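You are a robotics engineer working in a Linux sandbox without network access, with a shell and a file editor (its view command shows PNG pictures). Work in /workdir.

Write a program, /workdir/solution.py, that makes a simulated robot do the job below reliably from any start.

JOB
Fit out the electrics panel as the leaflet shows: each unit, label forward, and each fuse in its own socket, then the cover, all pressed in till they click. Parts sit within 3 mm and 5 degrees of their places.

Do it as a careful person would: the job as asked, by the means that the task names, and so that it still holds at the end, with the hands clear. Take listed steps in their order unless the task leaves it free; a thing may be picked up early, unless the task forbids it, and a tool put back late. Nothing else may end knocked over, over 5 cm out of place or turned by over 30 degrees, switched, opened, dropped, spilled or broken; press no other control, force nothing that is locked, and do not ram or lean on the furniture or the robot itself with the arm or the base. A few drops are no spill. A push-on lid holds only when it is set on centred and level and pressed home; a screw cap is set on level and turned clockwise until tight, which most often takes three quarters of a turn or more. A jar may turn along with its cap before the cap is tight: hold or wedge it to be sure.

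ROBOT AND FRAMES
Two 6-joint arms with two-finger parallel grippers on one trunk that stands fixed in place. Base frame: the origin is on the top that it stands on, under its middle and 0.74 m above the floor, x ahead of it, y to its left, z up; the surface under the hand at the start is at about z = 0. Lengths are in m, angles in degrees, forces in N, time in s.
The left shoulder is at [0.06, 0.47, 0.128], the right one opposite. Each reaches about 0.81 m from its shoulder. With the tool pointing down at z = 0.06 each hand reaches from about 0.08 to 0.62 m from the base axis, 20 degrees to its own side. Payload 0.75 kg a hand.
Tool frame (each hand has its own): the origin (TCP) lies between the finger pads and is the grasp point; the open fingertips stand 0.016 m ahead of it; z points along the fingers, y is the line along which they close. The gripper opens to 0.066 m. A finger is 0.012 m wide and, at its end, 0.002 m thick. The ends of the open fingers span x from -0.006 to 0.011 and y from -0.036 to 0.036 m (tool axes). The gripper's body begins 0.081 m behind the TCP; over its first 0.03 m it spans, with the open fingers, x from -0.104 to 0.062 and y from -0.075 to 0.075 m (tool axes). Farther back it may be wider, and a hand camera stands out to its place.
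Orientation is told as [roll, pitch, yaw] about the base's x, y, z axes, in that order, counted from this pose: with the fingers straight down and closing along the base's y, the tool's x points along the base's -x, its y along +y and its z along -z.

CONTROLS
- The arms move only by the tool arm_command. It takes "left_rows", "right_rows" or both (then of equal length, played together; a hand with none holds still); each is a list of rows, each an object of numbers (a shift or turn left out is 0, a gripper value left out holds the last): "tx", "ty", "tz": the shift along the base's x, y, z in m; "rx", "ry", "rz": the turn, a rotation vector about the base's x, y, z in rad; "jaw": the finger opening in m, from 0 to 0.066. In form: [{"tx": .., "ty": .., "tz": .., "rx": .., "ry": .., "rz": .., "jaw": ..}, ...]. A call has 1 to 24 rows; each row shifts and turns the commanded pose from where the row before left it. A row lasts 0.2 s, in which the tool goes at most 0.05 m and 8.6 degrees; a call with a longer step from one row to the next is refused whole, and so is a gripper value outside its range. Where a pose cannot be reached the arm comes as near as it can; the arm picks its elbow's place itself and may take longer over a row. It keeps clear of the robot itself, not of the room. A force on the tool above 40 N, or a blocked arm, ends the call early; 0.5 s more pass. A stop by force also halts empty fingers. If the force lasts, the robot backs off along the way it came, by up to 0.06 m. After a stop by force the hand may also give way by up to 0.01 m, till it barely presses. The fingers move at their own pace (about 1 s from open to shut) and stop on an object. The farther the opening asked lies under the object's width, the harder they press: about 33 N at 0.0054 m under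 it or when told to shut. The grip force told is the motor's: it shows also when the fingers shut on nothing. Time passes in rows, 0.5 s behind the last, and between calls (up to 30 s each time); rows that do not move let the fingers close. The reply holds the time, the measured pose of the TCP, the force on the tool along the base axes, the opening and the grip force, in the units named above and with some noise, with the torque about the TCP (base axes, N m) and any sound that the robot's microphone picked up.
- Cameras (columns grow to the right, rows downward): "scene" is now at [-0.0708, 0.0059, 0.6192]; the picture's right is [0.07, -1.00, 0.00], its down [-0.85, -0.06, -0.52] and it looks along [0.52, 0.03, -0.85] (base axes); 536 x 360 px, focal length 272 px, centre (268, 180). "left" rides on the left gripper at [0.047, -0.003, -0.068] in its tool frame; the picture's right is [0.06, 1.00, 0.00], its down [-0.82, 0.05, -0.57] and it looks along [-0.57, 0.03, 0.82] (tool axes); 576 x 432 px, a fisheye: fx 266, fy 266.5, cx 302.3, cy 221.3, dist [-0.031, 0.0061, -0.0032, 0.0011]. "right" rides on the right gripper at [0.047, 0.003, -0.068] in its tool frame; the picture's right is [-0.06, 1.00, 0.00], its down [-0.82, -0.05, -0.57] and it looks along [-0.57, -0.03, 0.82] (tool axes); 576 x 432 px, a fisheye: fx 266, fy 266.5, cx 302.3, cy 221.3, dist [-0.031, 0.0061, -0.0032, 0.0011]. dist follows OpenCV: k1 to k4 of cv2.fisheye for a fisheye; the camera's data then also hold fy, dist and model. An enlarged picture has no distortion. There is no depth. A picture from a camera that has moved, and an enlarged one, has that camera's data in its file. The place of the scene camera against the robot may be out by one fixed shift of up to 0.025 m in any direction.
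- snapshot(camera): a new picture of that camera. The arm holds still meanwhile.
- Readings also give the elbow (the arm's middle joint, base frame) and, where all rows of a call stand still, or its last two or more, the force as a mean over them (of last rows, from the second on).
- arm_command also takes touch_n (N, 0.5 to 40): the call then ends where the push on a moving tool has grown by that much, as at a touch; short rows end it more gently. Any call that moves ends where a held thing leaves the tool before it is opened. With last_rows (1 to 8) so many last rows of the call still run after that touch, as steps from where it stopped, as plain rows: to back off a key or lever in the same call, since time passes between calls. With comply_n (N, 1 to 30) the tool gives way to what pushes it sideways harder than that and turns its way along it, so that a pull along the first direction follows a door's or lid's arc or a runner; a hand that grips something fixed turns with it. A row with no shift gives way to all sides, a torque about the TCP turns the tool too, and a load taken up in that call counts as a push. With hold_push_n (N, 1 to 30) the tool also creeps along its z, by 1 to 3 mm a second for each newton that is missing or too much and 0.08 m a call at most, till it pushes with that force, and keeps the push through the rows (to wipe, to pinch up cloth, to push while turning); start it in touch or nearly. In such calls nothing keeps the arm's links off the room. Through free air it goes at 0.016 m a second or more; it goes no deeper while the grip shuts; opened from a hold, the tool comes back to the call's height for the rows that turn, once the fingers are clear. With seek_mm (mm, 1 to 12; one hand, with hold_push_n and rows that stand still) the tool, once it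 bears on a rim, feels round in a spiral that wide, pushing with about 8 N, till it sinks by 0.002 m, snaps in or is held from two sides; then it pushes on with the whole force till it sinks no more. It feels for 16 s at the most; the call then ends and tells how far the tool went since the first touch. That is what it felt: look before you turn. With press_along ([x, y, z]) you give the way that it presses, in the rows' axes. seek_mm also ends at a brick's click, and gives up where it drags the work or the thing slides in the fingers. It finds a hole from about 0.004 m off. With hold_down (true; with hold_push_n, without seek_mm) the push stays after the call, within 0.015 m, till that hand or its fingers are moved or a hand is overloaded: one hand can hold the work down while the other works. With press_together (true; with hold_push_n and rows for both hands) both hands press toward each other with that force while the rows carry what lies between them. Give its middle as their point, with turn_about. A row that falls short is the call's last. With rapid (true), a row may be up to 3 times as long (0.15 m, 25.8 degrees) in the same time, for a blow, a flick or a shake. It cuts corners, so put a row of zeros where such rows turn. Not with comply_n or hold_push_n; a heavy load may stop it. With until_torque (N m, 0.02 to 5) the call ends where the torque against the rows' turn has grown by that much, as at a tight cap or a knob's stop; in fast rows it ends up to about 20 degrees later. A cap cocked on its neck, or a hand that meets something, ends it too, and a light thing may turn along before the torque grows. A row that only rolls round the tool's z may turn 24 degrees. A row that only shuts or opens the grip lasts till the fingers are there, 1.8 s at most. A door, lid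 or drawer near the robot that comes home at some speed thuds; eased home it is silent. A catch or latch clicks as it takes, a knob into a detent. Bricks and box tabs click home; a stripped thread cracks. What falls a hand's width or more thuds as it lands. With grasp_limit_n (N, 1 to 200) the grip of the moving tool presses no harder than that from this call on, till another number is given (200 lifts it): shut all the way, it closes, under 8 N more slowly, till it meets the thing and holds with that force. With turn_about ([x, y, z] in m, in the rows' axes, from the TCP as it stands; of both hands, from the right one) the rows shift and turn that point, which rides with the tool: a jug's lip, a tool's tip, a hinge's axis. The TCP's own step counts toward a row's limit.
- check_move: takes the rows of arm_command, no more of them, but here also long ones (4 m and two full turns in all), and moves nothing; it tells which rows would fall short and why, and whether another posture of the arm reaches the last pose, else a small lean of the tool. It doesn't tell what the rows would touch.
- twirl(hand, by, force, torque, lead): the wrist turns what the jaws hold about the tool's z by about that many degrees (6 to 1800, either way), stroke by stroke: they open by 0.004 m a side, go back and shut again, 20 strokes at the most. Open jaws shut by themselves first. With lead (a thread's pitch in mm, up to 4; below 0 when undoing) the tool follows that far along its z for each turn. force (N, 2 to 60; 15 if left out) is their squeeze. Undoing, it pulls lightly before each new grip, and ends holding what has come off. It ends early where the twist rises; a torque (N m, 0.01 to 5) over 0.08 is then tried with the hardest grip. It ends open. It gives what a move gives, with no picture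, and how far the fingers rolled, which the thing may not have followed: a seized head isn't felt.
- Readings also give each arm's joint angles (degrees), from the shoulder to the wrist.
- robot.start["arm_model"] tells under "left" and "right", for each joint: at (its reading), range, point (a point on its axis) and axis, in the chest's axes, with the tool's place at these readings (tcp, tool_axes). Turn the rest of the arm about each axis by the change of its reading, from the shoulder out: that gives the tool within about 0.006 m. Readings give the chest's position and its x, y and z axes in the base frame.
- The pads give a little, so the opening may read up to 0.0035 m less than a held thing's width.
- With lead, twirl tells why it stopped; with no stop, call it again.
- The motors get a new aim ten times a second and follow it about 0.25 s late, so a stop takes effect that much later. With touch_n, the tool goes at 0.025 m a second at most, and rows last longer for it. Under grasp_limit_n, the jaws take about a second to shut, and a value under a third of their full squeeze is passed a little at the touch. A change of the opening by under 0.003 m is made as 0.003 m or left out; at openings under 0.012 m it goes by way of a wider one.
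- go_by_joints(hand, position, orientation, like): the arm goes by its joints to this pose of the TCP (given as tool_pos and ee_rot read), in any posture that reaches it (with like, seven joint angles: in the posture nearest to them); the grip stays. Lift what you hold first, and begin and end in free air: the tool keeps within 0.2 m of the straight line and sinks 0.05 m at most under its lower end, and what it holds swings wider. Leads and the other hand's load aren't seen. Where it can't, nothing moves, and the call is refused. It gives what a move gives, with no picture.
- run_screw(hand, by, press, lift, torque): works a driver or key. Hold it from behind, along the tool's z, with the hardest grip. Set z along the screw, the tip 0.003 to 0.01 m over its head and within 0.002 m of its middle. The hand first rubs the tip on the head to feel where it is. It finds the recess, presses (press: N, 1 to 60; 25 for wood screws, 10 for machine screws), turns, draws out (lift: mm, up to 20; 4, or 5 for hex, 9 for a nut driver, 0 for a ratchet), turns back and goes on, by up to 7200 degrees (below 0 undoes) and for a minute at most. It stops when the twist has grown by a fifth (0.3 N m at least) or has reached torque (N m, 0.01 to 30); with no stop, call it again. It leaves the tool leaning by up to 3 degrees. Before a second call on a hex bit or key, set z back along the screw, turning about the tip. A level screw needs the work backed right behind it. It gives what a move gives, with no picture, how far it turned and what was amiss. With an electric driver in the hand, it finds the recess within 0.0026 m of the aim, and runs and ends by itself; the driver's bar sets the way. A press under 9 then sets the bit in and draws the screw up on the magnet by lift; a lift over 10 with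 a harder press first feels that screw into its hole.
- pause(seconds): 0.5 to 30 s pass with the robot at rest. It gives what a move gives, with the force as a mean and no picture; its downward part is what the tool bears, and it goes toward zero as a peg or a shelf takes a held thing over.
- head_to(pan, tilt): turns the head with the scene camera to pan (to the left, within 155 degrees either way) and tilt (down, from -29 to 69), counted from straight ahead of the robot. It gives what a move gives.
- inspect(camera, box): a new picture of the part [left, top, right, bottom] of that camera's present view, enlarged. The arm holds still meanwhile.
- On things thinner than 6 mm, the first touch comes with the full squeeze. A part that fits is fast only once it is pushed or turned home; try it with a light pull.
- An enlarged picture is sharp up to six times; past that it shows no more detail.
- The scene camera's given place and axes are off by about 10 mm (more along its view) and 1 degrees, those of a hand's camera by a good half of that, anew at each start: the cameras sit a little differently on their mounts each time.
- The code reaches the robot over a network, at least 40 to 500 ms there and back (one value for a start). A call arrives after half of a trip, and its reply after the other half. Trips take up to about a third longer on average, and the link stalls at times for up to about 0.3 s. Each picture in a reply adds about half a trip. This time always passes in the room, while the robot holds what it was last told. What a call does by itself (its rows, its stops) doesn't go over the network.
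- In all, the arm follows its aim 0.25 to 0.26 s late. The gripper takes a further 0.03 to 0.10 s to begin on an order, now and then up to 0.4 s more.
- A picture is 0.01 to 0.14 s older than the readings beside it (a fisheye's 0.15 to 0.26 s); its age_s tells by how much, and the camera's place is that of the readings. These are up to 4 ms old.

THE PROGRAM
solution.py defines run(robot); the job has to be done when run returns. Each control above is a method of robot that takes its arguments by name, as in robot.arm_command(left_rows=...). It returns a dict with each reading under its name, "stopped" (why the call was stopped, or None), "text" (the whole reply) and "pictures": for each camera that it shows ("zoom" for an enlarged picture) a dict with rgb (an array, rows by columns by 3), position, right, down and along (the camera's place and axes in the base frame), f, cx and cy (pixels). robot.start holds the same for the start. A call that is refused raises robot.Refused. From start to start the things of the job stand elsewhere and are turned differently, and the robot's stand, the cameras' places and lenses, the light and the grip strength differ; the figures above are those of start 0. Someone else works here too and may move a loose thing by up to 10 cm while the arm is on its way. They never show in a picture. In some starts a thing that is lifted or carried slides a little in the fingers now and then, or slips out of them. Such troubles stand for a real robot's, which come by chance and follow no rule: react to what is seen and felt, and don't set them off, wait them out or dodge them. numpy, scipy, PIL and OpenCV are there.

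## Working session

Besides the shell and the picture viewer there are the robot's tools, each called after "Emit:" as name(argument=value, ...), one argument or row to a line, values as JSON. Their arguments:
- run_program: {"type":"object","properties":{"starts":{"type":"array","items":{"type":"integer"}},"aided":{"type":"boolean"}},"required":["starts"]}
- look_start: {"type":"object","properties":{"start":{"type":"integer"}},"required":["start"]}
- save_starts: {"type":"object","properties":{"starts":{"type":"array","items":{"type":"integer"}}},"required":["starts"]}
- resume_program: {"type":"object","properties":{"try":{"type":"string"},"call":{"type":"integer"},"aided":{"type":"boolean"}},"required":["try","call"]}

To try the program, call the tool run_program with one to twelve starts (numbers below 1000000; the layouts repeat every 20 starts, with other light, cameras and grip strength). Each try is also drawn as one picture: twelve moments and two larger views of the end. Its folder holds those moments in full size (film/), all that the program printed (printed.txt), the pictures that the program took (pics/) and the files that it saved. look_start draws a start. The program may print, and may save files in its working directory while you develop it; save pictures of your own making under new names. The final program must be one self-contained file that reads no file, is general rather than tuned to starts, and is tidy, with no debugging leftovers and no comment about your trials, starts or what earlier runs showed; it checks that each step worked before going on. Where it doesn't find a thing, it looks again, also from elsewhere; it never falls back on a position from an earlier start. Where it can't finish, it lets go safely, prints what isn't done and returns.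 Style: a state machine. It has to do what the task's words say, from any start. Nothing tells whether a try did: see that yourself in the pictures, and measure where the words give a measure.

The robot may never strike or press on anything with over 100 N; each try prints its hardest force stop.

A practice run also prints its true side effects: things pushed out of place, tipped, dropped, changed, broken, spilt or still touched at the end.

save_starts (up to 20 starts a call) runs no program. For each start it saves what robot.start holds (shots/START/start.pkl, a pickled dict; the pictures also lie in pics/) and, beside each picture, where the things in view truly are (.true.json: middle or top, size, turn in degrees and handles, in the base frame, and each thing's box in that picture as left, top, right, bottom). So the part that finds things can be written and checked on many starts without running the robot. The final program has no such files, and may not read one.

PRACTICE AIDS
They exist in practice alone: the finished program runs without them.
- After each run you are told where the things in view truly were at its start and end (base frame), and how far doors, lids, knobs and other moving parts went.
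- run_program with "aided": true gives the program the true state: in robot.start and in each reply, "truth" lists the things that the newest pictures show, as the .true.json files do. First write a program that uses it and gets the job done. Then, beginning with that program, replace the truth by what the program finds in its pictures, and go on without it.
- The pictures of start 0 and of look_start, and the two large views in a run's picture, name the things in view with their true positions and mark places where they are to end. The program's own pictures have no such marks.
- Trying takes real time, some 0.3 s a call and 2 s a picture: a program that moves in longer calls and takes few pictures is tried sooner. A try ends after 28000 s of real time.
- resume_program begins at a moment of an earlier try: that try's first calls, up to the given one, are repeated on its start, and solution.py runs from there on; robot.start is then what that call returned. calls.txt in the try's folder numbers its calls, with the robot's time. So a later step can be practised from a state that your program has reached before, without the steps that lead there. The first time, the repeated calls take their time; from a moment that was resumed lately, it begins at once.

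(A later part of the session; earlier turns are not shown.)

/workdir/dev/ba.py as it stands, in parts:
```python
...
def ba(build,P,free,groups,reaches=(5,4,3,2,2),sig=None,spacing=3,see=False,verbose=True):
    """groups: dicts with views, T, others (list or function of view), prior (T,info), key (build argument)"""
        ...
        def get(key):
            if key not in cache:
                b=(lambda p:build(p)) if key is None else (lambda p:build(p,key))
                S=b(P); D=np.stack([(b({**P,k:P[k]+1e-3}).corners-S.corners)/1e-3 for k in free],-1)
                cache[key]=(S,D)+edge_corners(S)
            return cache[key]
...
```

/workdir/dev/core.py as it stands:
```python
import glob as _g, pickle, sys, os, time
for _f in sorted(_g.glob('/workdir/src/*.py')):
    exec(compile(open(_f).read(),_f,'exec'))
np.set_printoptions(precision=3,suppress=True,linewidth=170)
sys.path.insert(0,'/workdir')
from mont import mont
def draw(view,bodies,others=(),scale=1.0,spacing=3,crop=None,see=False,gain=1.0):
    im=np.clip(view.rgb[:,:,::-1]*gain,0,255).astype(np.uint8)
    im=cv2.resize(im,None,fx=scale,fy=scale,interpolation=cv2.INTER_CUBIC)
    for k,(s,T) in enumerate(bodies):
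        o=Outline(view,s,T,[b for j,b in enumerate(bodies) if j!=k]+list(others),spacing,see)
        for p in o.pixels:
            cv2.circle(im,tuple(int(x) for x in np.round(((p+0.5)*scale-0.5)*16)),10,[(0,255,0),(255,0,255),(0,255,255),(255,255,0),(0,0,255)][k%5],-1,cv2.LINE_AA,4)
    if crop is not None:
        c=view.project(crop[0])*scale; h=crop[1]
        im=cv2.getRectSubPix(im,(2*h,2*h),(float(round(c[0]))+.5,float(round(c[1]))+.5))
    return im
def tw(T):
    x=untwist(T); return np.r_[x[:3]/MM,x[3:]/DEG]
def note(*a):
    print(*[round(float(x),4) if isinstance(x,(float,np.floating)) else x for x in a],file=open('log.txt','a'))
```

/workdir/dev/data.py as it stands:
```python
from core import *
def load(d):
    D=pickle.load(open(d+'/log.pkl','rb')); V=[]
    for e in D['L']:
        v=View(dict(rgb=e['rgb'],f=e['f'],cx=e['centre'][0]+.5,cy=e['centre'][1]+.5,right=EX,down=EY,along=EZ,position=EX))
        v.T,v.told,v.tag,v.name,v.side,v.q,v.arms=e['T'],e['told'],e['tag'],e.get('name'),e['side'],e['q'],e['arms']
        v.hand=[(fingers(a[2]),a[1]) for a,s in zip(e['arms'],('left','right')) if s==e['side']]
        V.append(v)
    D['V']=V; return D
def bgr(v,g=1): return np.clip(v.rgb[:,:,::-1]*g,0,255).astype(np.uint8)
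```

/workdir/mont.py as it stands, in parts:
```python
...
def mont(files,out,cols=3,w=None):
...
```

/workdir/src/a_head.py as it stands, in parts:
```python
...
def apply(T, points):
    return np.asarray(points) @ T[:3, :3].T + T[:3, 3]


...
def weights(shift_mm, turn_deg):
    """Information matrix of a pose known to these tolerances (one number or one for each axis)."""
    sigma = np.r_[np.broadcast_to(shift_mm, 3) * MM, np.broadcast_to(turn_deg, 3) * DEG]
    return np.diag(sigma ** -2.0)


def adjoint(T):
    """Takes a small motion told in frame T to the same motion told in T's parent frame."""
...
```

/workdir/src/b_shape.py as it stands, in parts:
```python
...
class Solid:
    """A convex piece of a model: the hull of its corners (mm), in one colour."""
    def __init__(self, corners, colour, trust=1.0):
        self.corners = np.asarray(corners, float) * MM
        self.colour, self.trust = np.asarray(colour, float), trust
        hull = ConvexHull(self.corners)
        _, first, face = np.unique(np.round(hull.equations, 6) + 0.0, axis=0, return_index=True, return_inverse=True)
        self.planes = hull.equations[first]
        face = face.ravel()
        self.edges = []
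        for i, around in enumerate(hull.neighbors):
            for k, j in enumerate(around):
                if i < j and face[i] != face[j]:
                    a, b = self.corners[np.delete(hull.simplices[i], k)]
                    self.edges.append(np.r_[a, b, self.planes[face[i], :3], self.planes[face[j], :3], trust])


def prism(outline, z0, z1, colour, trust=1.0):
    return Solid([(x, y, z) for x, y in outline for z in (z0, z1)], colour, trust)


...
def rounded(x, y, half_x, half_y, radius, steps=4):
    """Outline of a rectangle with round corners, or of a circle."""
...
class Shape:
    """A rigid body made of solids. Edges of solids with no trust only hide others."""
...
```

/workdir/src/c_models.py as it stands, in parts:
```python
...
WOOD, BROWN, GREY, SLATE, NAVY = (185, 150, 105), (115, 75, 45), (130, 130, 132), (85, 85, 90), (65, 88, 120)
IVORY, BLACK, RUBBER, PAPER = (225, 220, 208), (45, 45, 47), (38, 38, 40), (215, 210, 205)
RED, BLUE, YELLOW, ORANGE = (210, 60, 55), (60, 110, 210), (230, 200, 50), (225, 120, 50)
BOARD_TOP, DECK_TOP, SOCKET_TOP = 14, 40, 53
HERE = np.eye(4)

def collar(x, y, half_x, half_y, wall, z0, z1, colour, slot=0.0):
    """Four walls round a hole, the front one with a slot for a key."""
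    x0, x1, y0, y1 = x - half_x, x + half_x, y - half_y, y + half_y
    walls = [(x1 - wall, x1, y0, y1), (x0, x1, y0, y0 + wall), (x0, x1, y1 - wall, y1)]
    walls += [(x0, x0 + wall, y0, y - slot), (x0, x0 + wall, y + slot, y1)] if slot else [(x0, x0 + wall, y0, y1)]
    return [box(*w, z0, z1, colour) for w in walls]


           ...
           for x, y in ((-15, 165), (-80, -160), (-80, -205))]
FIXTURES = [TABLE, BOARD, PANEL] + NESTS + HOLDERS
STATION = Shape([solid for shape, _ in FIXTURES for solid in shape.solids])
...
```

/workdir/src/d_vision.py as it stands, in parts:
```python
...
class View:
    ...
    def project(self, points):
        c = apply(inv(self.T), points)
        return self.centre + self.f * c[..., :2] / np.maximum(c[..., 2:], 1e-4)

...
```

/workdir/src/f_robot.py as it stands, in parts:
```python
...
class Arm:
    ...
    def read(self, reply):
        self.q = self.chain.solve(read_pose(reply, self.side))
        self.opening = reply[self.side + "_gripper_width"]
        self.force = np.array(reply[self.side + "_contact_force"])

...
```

View /workdir/tmp/m.png

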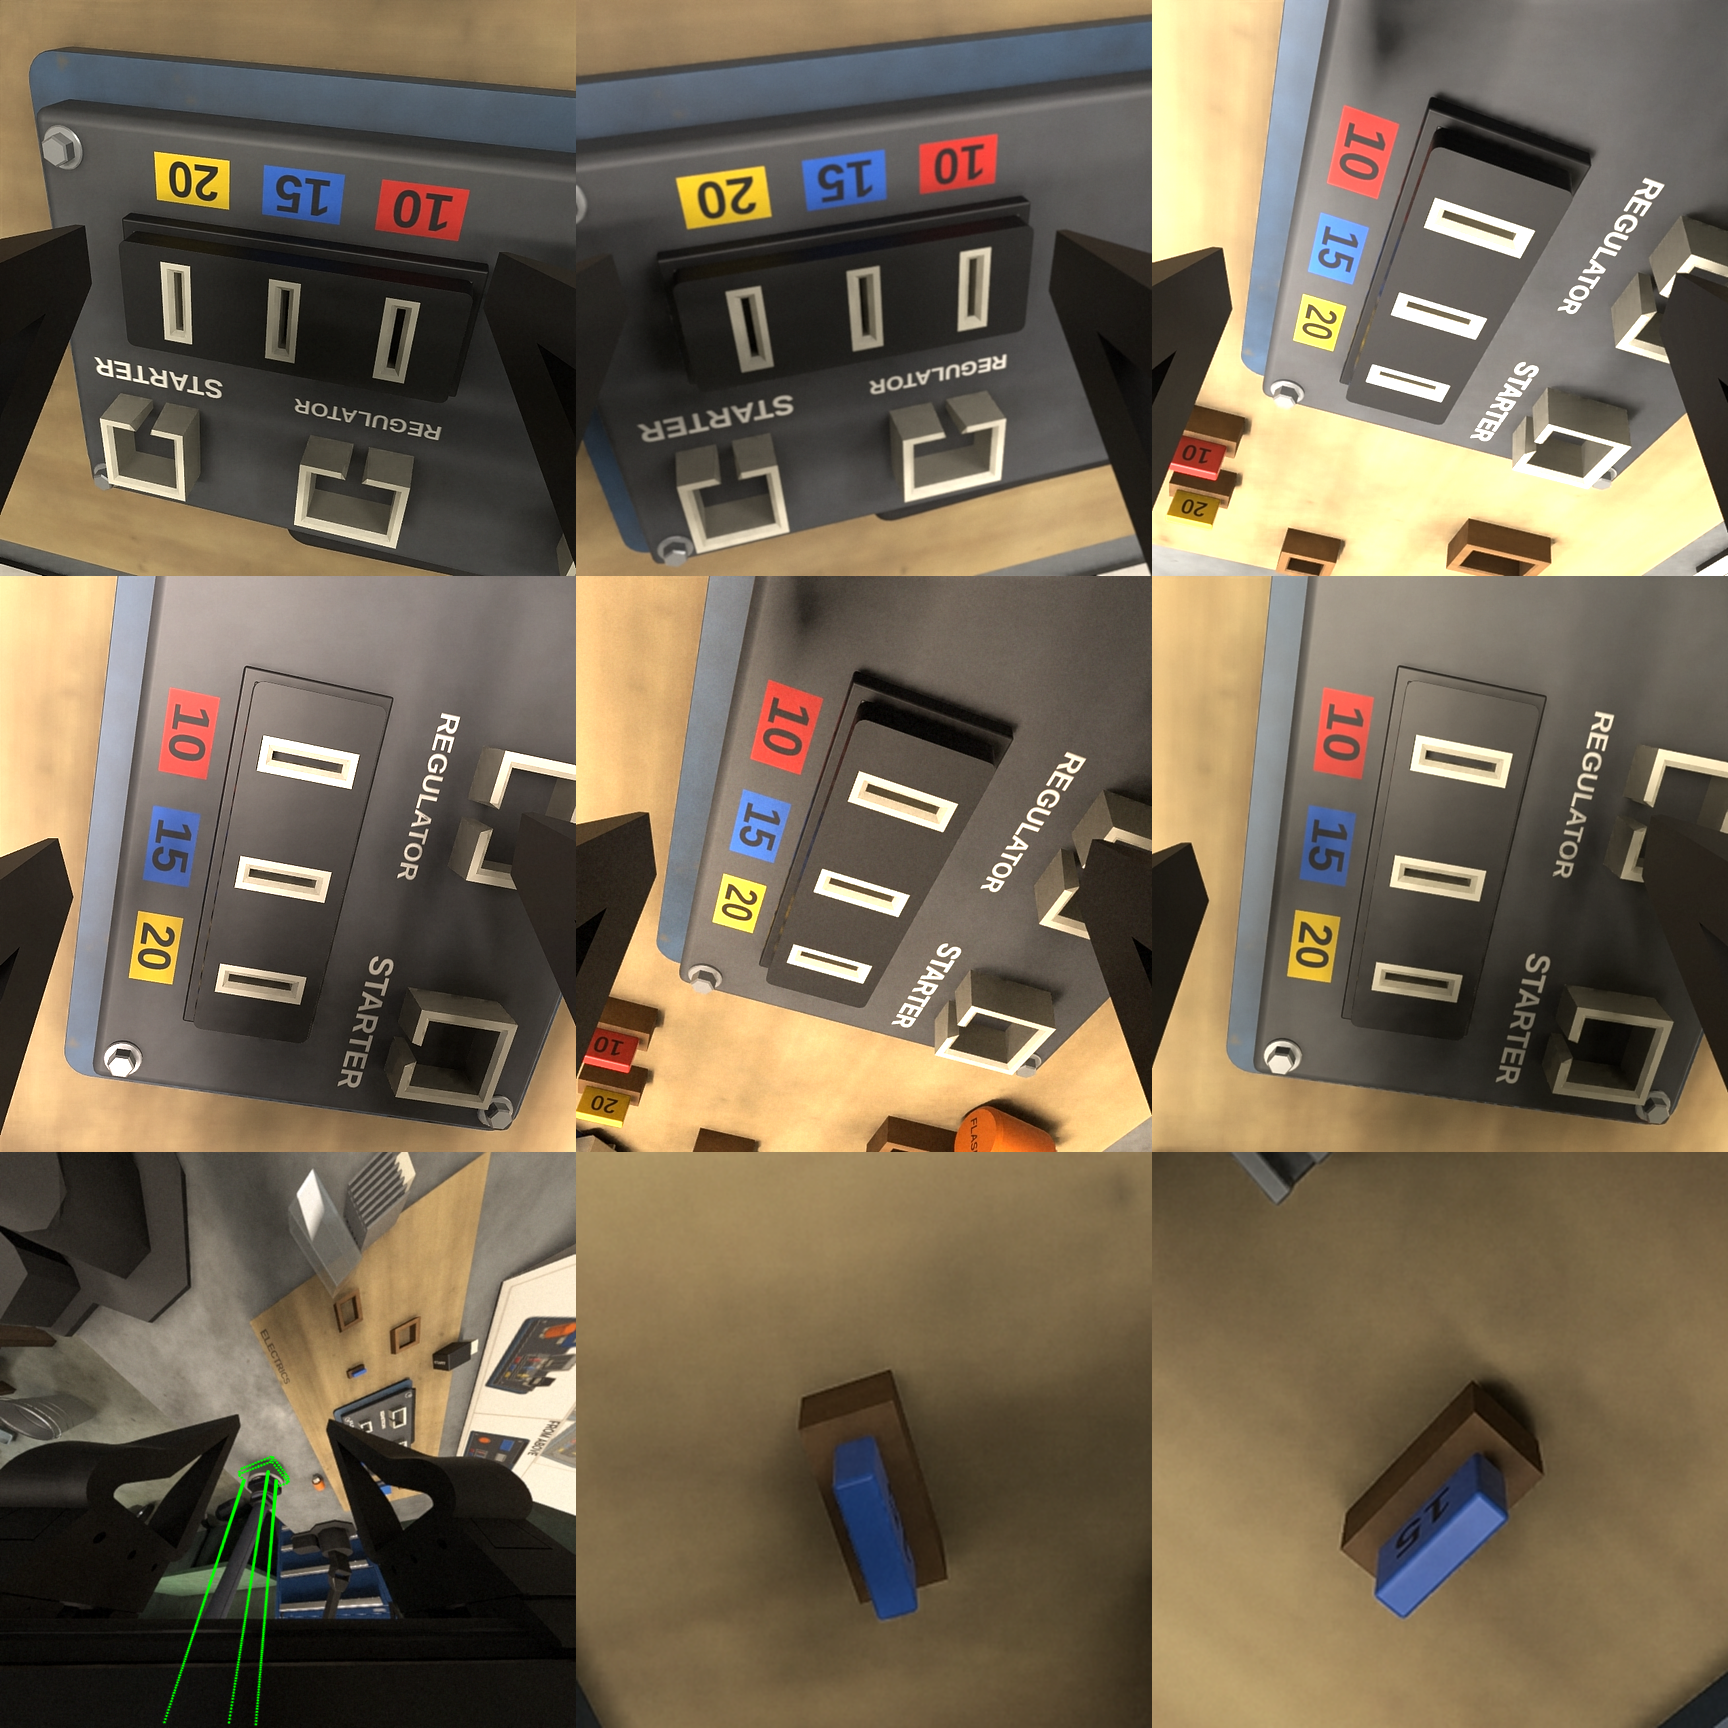

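```bash
cd /workdir; cat > dev/t7.py <<'EOF'
import sys,glob; sys.path.insert(0,'/workdir/dev')
from data import *
from ba import ba
P=dict(ix=30,iy=62,ihx=10.5,ihy=18.5,rx=30,ry=-14,rhx=11.5,rhy=14.5,sx=30,sy=-74,shx=12.5,shy=12.5,fx=-26,fy=68,fhx=9,fhy=11.5,
 wall=3.2,ch=1.0,slot=2.4,zs=53,zd=40,zb=24,kx=-22,ky=-36,pitch=26,khx=10.6,khy=3.7,kwall=2.8,kch=1.0,zk=52,bhx=14,bhy=40,br=2.5,ghx=16,ghy=42,zg=43,lx=-48,lhx=5.5,lhy=9,
 n1x=65,n1y=180,n1hx=16,n1hy=16,n2x=-15,n2y=245,n2hx=15,n2hy=18,n3x=65,n3y=-205,n3hx=22,n3hy=14,n4x=-25,n4y=-255,n4hx=13,n4hy=15,nw=5,zn=27,
 h1x=-15,h1y=165,h2x=-80,h2y=-160,h3y=-205,hhx=13,hhy=6,zh=26,phx=70,phy=112,pr=9,ox=0,oz=14)
if os.path.exists('tmp/P2.pkl'): P.update(pickle.load(open('tmp/P2.pkl','rb')))
for a in sys.argv[1:]:
    if '=' in a: P[a.split('=')[0]]=float(a.split('=')[1])
def ring(x,y,hx,hy,w,ch,z0,z1,col,slot=0):
    prof=[(0,z0),(0,z1),(w,z0)]+([(w-ch,z1),(w,z1-ch)] if ch else [(w,z1)])
    S=[Solid([(x+sx*(hx-d),y+sy*(hy-d),z) for d,z in prof for sx,sy in c],col) for c in(((1,1),(1,-1)),((1,1),(-1,1)),((1,-1),(-1,-1)))]
    if slot: S+=[Solid([(x-hx+d,y+s*yy,z) for d,z in prof for yy in(slot,hy-d)],col) for s in(1,-1)]
    else: S+=[Solid([(x-hx+d,y+s*(hy-d),z) for d,z in prof for s in(1,-1)],col)]
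    return S
def world(p):
    g=type('P',(),p)
    S=[box(-600,500,-750,750,-20,0,GREY,0),box(g.ox-140,g.ox+140,-300,300,0,g.oz,WOOD),
       prism(rounded(0,0,g.phx,g.phy,g.pr),14,g.zb,NAVY),prism(rounded(0,0,61,104,5),g.zb,g.zd,SLATE,0),box(60,71,-35,98,22,38,BLACK,0)]
    for k in 'irsf': S+=ring(p[k+'x'],p[k+'y'],p[k+'hx'],p[k+'hy'],g.wall,g.ch,g.zd,g.zs,IVORY,g.slot)
    S+=[prism(rounded(g.kx,g.ky,g.bhx,g.bhy,g.br,2),g.zd,g.zk-0.05,BLACK,0.5),box(g.kx-g.ghx,g.kx+g.ghx,g.ky-g.ghy,g.ky+g.ghy,g.zd,g.zg,BLACK,0.5)]
    for j,c in ((1,RED),(0,BLUE),(-1,YELLOW)):
        y=g.ky+j*g.pitch
        S+=[box(g.kx-g.khx,g.kx+g.khx,y-g.khy,y+g.khy,g.zk-1,g.zk,IVORY),box(g.kx-g.khx+g.kwall,g.kx+g.khx-g.kwall,y-g.khy+g.kwall,y+g.khy-g.kwall,g.zk-1,g.zk+.02,BLACK,0.05)]
        S+=[box(g.lx-g.lhx,g.lx+g.lhx,y-g.lhy,y+g.lhy,g.zd-1,g.zd+0.1,c)]
    for k in ('n1','n2','n3','n4'): S+=ring(p[k+'x'],p[k+'y'],p[k+'hx'],p[k+'hy'],g.nw,0,14,g.zn,BROWN)
    for x,y,c in((g.h1x,g.h1y,BLUE),(g.h2x,g.h2y,RED),(g.h2x,g.h3y,YELLOW)): S+=[box(x-g.hhx,x+g.hhx,y-g.hhy,y+g.hhy,14,g.zh,BROWN),box(x-9.5,x+9.5,y-2.5,y+2.5,26,39,c,0)]
    return Shape(S)
G=[]
for k,d in enumerate(sorted(glob.glob('runs/01[23]_*/log.pkl'))):
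    if k%2: continue
    D=load(d[:-8]); c=[v for v in D['V'] if v.tag=='calib']
    for v in [v for v in D['V'] if v.tag in('block','panel')]+[c[4],c[9],c[1+k%3],c[6+k%3]]+[v for v in D['V'] if v.tag=='hzoom' and v.name.endswith('fuse')][k%4//2::2]:
        v.rgb=v.rgb.astype(np.uint8); A=adjoint(inv(v.T))
        G.append(dict(views=[v],T=np.eye(4),others=v.hand,prior=(np.eye(4),A.T@weights(2,0.7)@A)))
print(len(G))
free=[k for k in P if k not in('kch',)]
P=ba(world,P,free,G,eval(os.environ.get('R','(8,6,5,4,3,2)')),spacing=5,sig=dict(oz=0.2))
pickle.dump(P,open('tmp/P2.pkl','wb'))
S=world(P)
mont([draw(g['views'][0],[(S,g['T'])],g['others'],spacing=5,gain=1.3) for g in [G[1],G[2],G[3],G[4],G[7],G[8],G[10],G[11],G[12]]],'tmp/m.png',3)
EOF
time python3 dev/t7.py
```

```text
90
reach 8 score 0.766 max step 3.84
reach 6 score 0.765 max step 1.03
reach 5 score 0.754 max step 0.47
reach 4 score 0.736 max step 0.24
reach 3 score 0.719 max step 0.23
reach 2 score 0.721 max step 0.11
ix=30.13 iy=62.10 ihx=10.48 ihy=18.48 rx=30.13 ry=-14.02 rhx=11.50 rhy=14.52 sx=30.12 sy=-74.16 shx=12.50 shy=12.50 fx=-26.02 fy=68.14 fhx=8.98 fhy=11.48 wall=3.19 ch=1.16 slot=2.43 zs=52.96 zd=40.03 zb=23.79 kx=-22.01 ky=-36.08 pitch=26.06 khx=10.43 khy=3.71 kwall=2.80 zk=51.91 bhx=14.06 bhy=40.09 br=1.85 ghx=16.47 ghy=42.52 zg=44.68 lx=-48.06 lhx=5.57 lhy=9.07 n1x=63.00 n1y=180.33 n1hx=13.42 n1hy=16.79 n2x=-14.81 n2y=245.41 n2hx=15.10 n2hy=17.10 n3x=60.13 n3y=-205.26 n3hx=20.87 n3hy=15.13 n4x=-23.90 n4y=-257.76 n4hx=14.95 n4hy=16.23 nw=5.19 zn=26.64 h1x=-14.97 h1y=165.31 h2x=-80.05 h2y=-160.27 h3y=-205.35 hhx=12.79 hhy=6.16 zh=25.83 phx=70.09 phy=112.18 pr=7.87 ox=0.12 oz=13.27
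real	0m30.041s
user	0m47.694s
sys	0m0.884s
```

View /workdir/tmp/m.png

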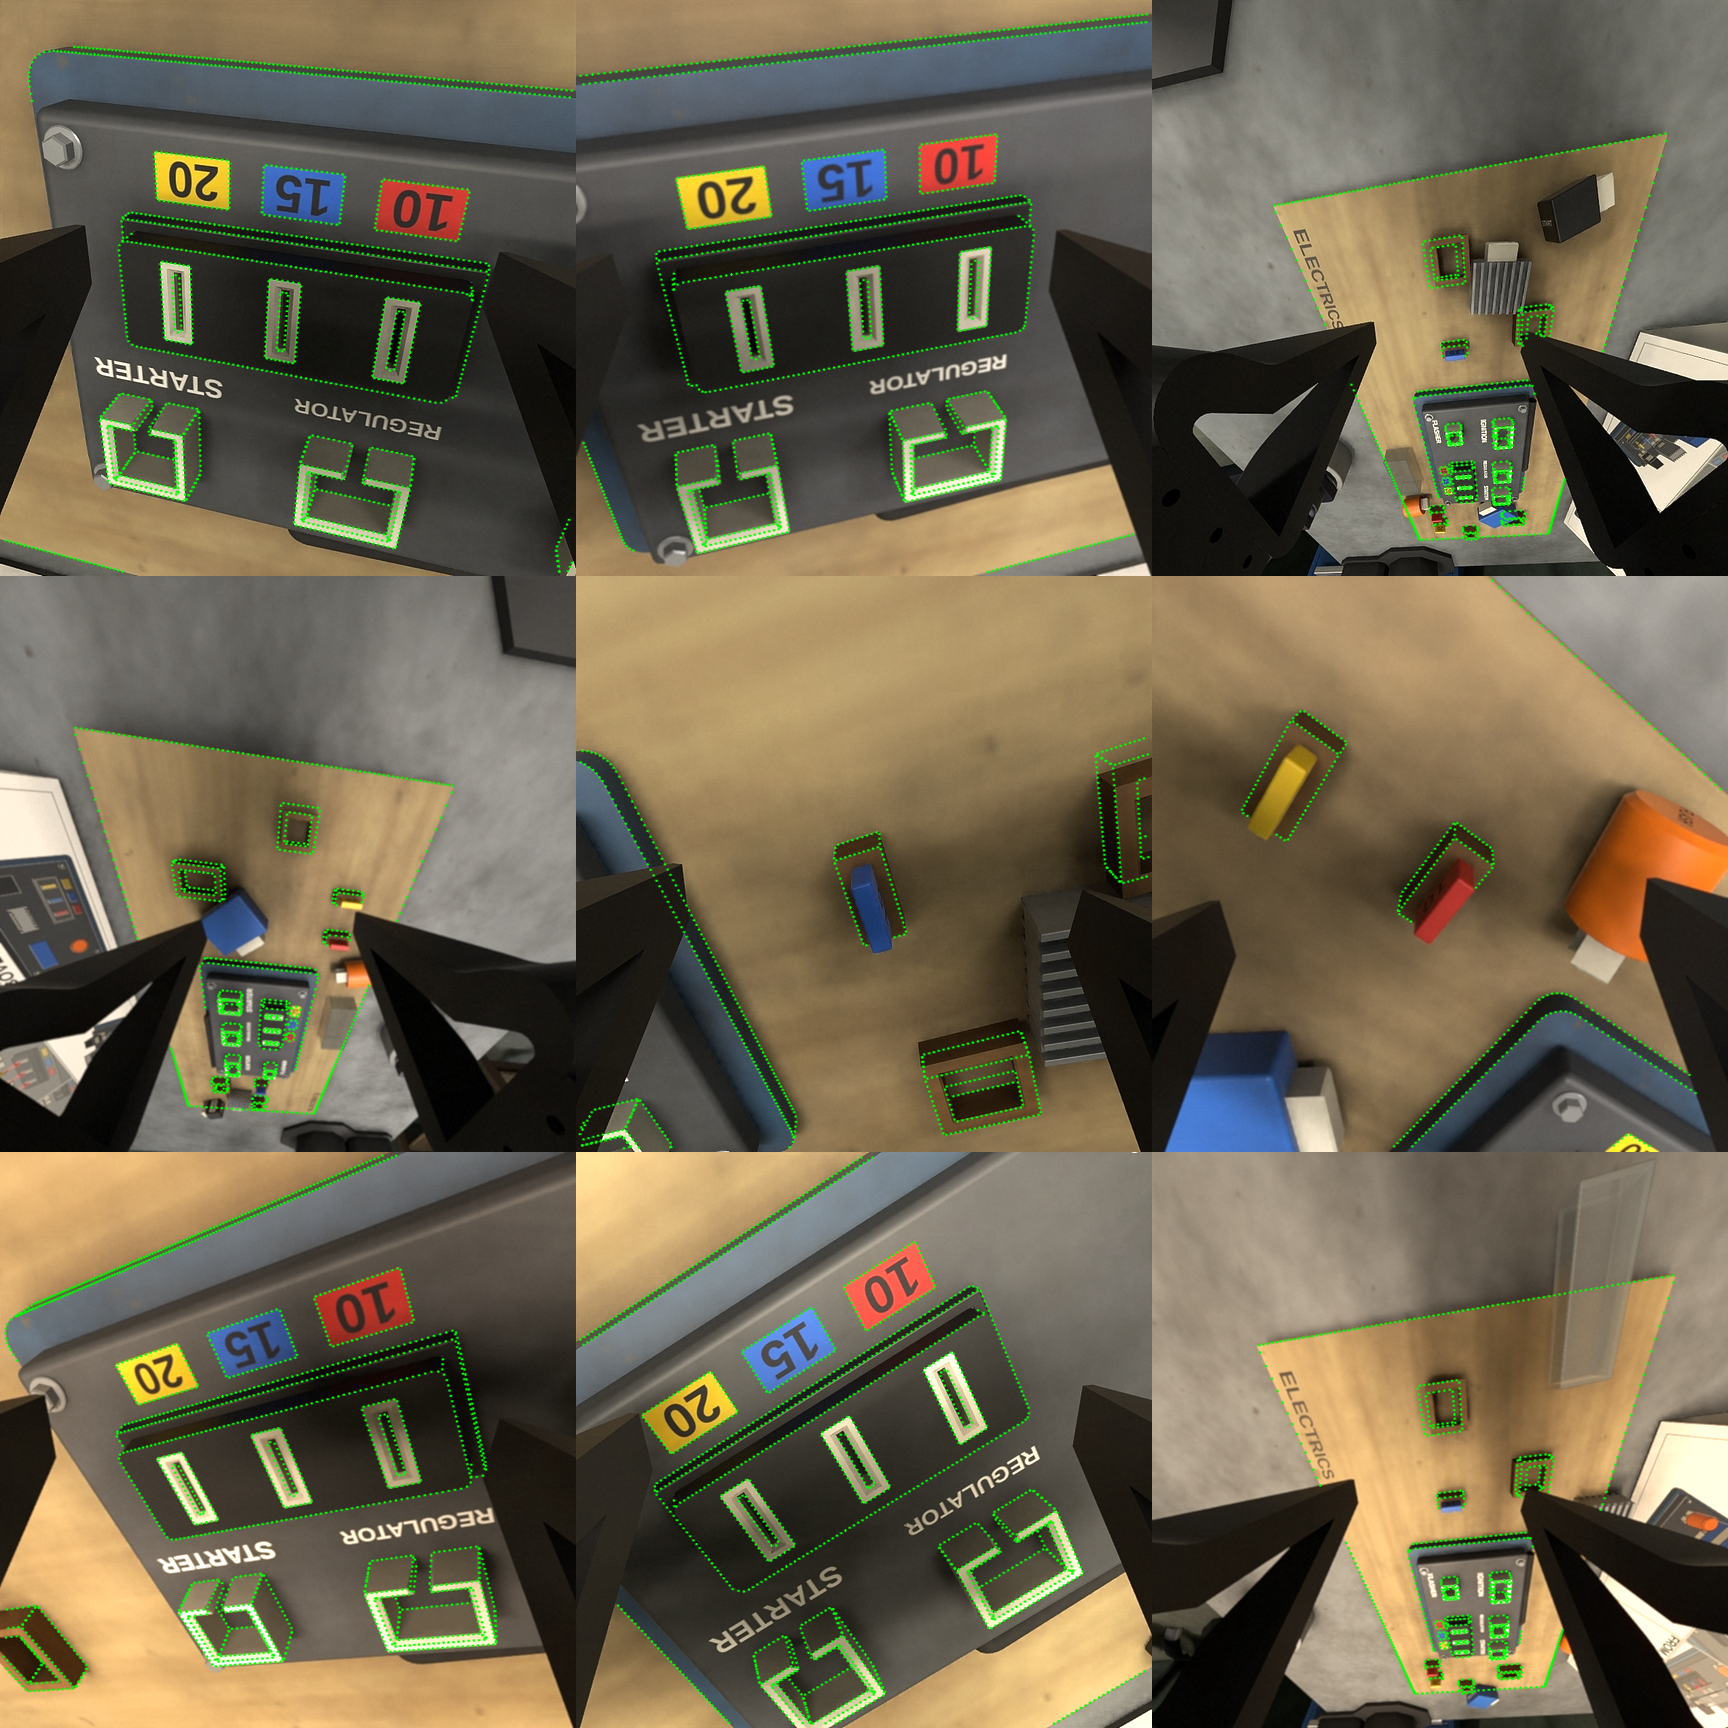

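```bash
cd /workdir; python3 - <<'EOF'
s=open('dev/t7.py').read()
s=s.replace("box(g.ox-140,g.ox+140,-300,300,0,g.oz,WOOD)","box(g.ox-g.ohx,g.ox+g.ohx,-g.ohy,g.ohy,g.o0,g.oz,WOOD)").replace("ox=0,oz=14)","ox=0,oz=14,ohx=140,ohy=300,o0=0)").replace("-20,0,GREY","-20,-1.5,GREY")
s=s.replace("free=[k for k in P if k not in('kch',)]","P.update(ix=30,iy=62,rx=30,ry=-14,sx=30,sy=-74,fx=-26,fy=68,zs=53,zd=40,kx=-22,ky=-36,pitch=26,lx=-48)\nfree=[k for k in P if k not in('kch','ix','iy','rx','ry','sx','sy','fx','fy','zs','zd','kx','ky','pitch','lx')]").replace("sig=dict(oz=0.2)","sig={}")
open('dev/t7.py','w').write(s)
EOF
R='(4,3,3,2,2)' python3 dev/t7.py n1x=60 n1hx=16.1 n4x=-25 n4y=-255 n4hx=13.8 n4hy=13.6 n2hx=14.8 zn=26
```

```text
90
reach 4 score 0.728 max step 0.62
reach 3 score 0.716 max step 0.3
reach 3 score 0.718 max step 0.05
reach 2 score 0.723 max step 0.06
reach 2 score 0.724 max step 0.02
ihx=10.46 ihy=18.45 rhx=11.47 rhy=14.47 shx=12.47 shy=12.47 fhx=8.96 fhy=11.46 wall=3.17 ch=1.16 slot=2.43 zb=23.78 khx=10.41 khy=3.70 kwall=2.79 zk=51.90 bhx=14.04 bhy=40.02 br=1.85 ghx=16.44 ghy=42.44 zg=44.64 lhx=5.56 lhy=9.06 n1x=60.07 n1y=180.11 n1hx=16.16 n1hy=16.75 n2x=-14.87 n2y=245.13 n2hx=15.22 n2hy=17.10 n3x=60.04 n3y=-205.05 n3hx=20.83 n3hy=15.10 n4x=-25.00 n4y=-254.88 n4hx=13.79 n4hy=13.60 nw=5.18 zn=26.67 h1x=-15.05 h1y=165.07 h2x=-79.90 h2y=-160.00 h3y=-204.98 hhx=12.76 hhy=6.14 zh=25.84 phx=69.98 phy=111.98 pr=7.82 ox=0.01 oz=13.53 ohx=139.54 ohy=299.67 o0=0.00(±3.0)
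```

```bash
cd /workdir; python3 - <<'EOF'
s=open('src/c_models.py').read()
a=s.index("def collar("); b=s.index("FIXTURES =")
s=s[:a]+'''def collar(x, y, half_x, half_y, wall, z0, z1, colour, chamfer=0.0, slot=0.0):
    """Four walls round a hole, the front one with a slot for a key."""
    profile = [(0, z0), (0, z1), (wall, z0), (wall - chamfer, z1), (wall, z1 - chamfer)]
    sides = [((1, 1), (1, -1)), ((1, 1), (-1, 1)), ((1, -1), (-1, -1))] + ([] if slot else [((-1, 1), (-1, -1))])
    walls = [[(x + i * (half_x - d), y + j * (half_y - d), z) for d, z in profile for i, j in side] for side in sides]
    if slot:
        walls += [[(x - half_x + d, y + j * v, z) for d, z in profile for v in (slot, half_y - d)] for j in (1, -1)]
    return [Solid(corners, colour) for corners in walls]


def slab(x, y, half_x, half_y, z0, z1, colour, trust=1.0):
    return box(x - half_x, x + half_x, y - half_y, y + half_y, z0, z1, colour, trust)


def make_panel():
    solids = [prism(rounded(0, 0, 70, 112, 8), BOARD_TOP, 23.8, NAVY), prism(rounded(0, 0, 61, 104, 5), 23, DECK_TOP, SLATE, 0),
              box(60, 71, -35, 98, 22, 38, BLACK, 0), slab(-22, -36, 16.5, 42.5, DECK_TOP, 44.7, BLACK, 0.5),
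              prism(rounded(-22, -36, 14, 40, 2, 2), DECK_TOP, 51.9, BLACK, 0.5)]
    for x, y, half_x, half_y in ((30, 62, 10.5, 18.5), (30, -14, 11.5, 14.5), (30, -74, 12.5, 12.5), (-26, 68, 9, 11.5)):
        solids += collar(x, y, half_x, half_y, 3.2, DECK_TOP, SOCKET_TOP, IVORY, 1.2, 2.4)
    for y, colour in ((-10, RED), (-36, BLUE), (-62, YELLOW)):
        solids += [slab(-22, y, 10.4, 3.7, 51, 51.95, IVORY), slab(-48, y, 5.5, 9, DECK_TOP - 1, DECK_TOP + 0.1, colour)]
    return Shape(solids)


TABLE = (Shape([box(-600, 500, -750, 750, -40, 0, GREY, 0)]), HERE)
BOARD = (Shape([slab(0, 0, 139.6, 299.7, 0, BOARD_TOP - 0.4, WOOD)]), HERE)
PANEL = (make_panel(), HERE)
NESTS = [(Shape(collar(*nest, 5.2, BOARD_TOP - 0.4, 26.7, BROWN)), HERE)
         for nest in ((60, 180, 16.1, 16.8), (-15, 245, 15.1, 17.1), (60, -205, 20.8, 15.1), (-25, -255, 13.8, 13.6))]
HOLDERS = [(Shape([slab(x, y, 12.8, 6.1, BOARD_TOP - 0.4, 25.9, BROWN)]), HERE) for x, y in ((-80, -160), (-15, 165), (-80, -205))]
'''+s[b:]
s=s.replace("        self.corners = np.asarray(corners, float) * MM","        self.corners = np.asarray(corners, float) * MM")
open('src/c_models.py','w').write(s)
EOF
python3 - <<'EOF'
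import sys,glob; sys.path.insert(0,'dev')
from data import *
I=[]
for d in sorted(glob.glob('runs/01[23]_*/log.pkl')):
    D=load(d[:-8])
    for v in D['V']:
        if v.tag=='szoom' and not v.name.endswith('fuse'):
            c=v.project(apply(D['W'],D['truth'][v.name]['centre'])); h=130 if 'cover' in v.name else 100
            I.append(cv2.resize(cv2.getRectSubPix(bgr(v),(2*h,2*h),tuple(map(float,c))),(200,200)))
mont(I,'tmp/m.png',10)
EOF
```

```text
(no output)
```

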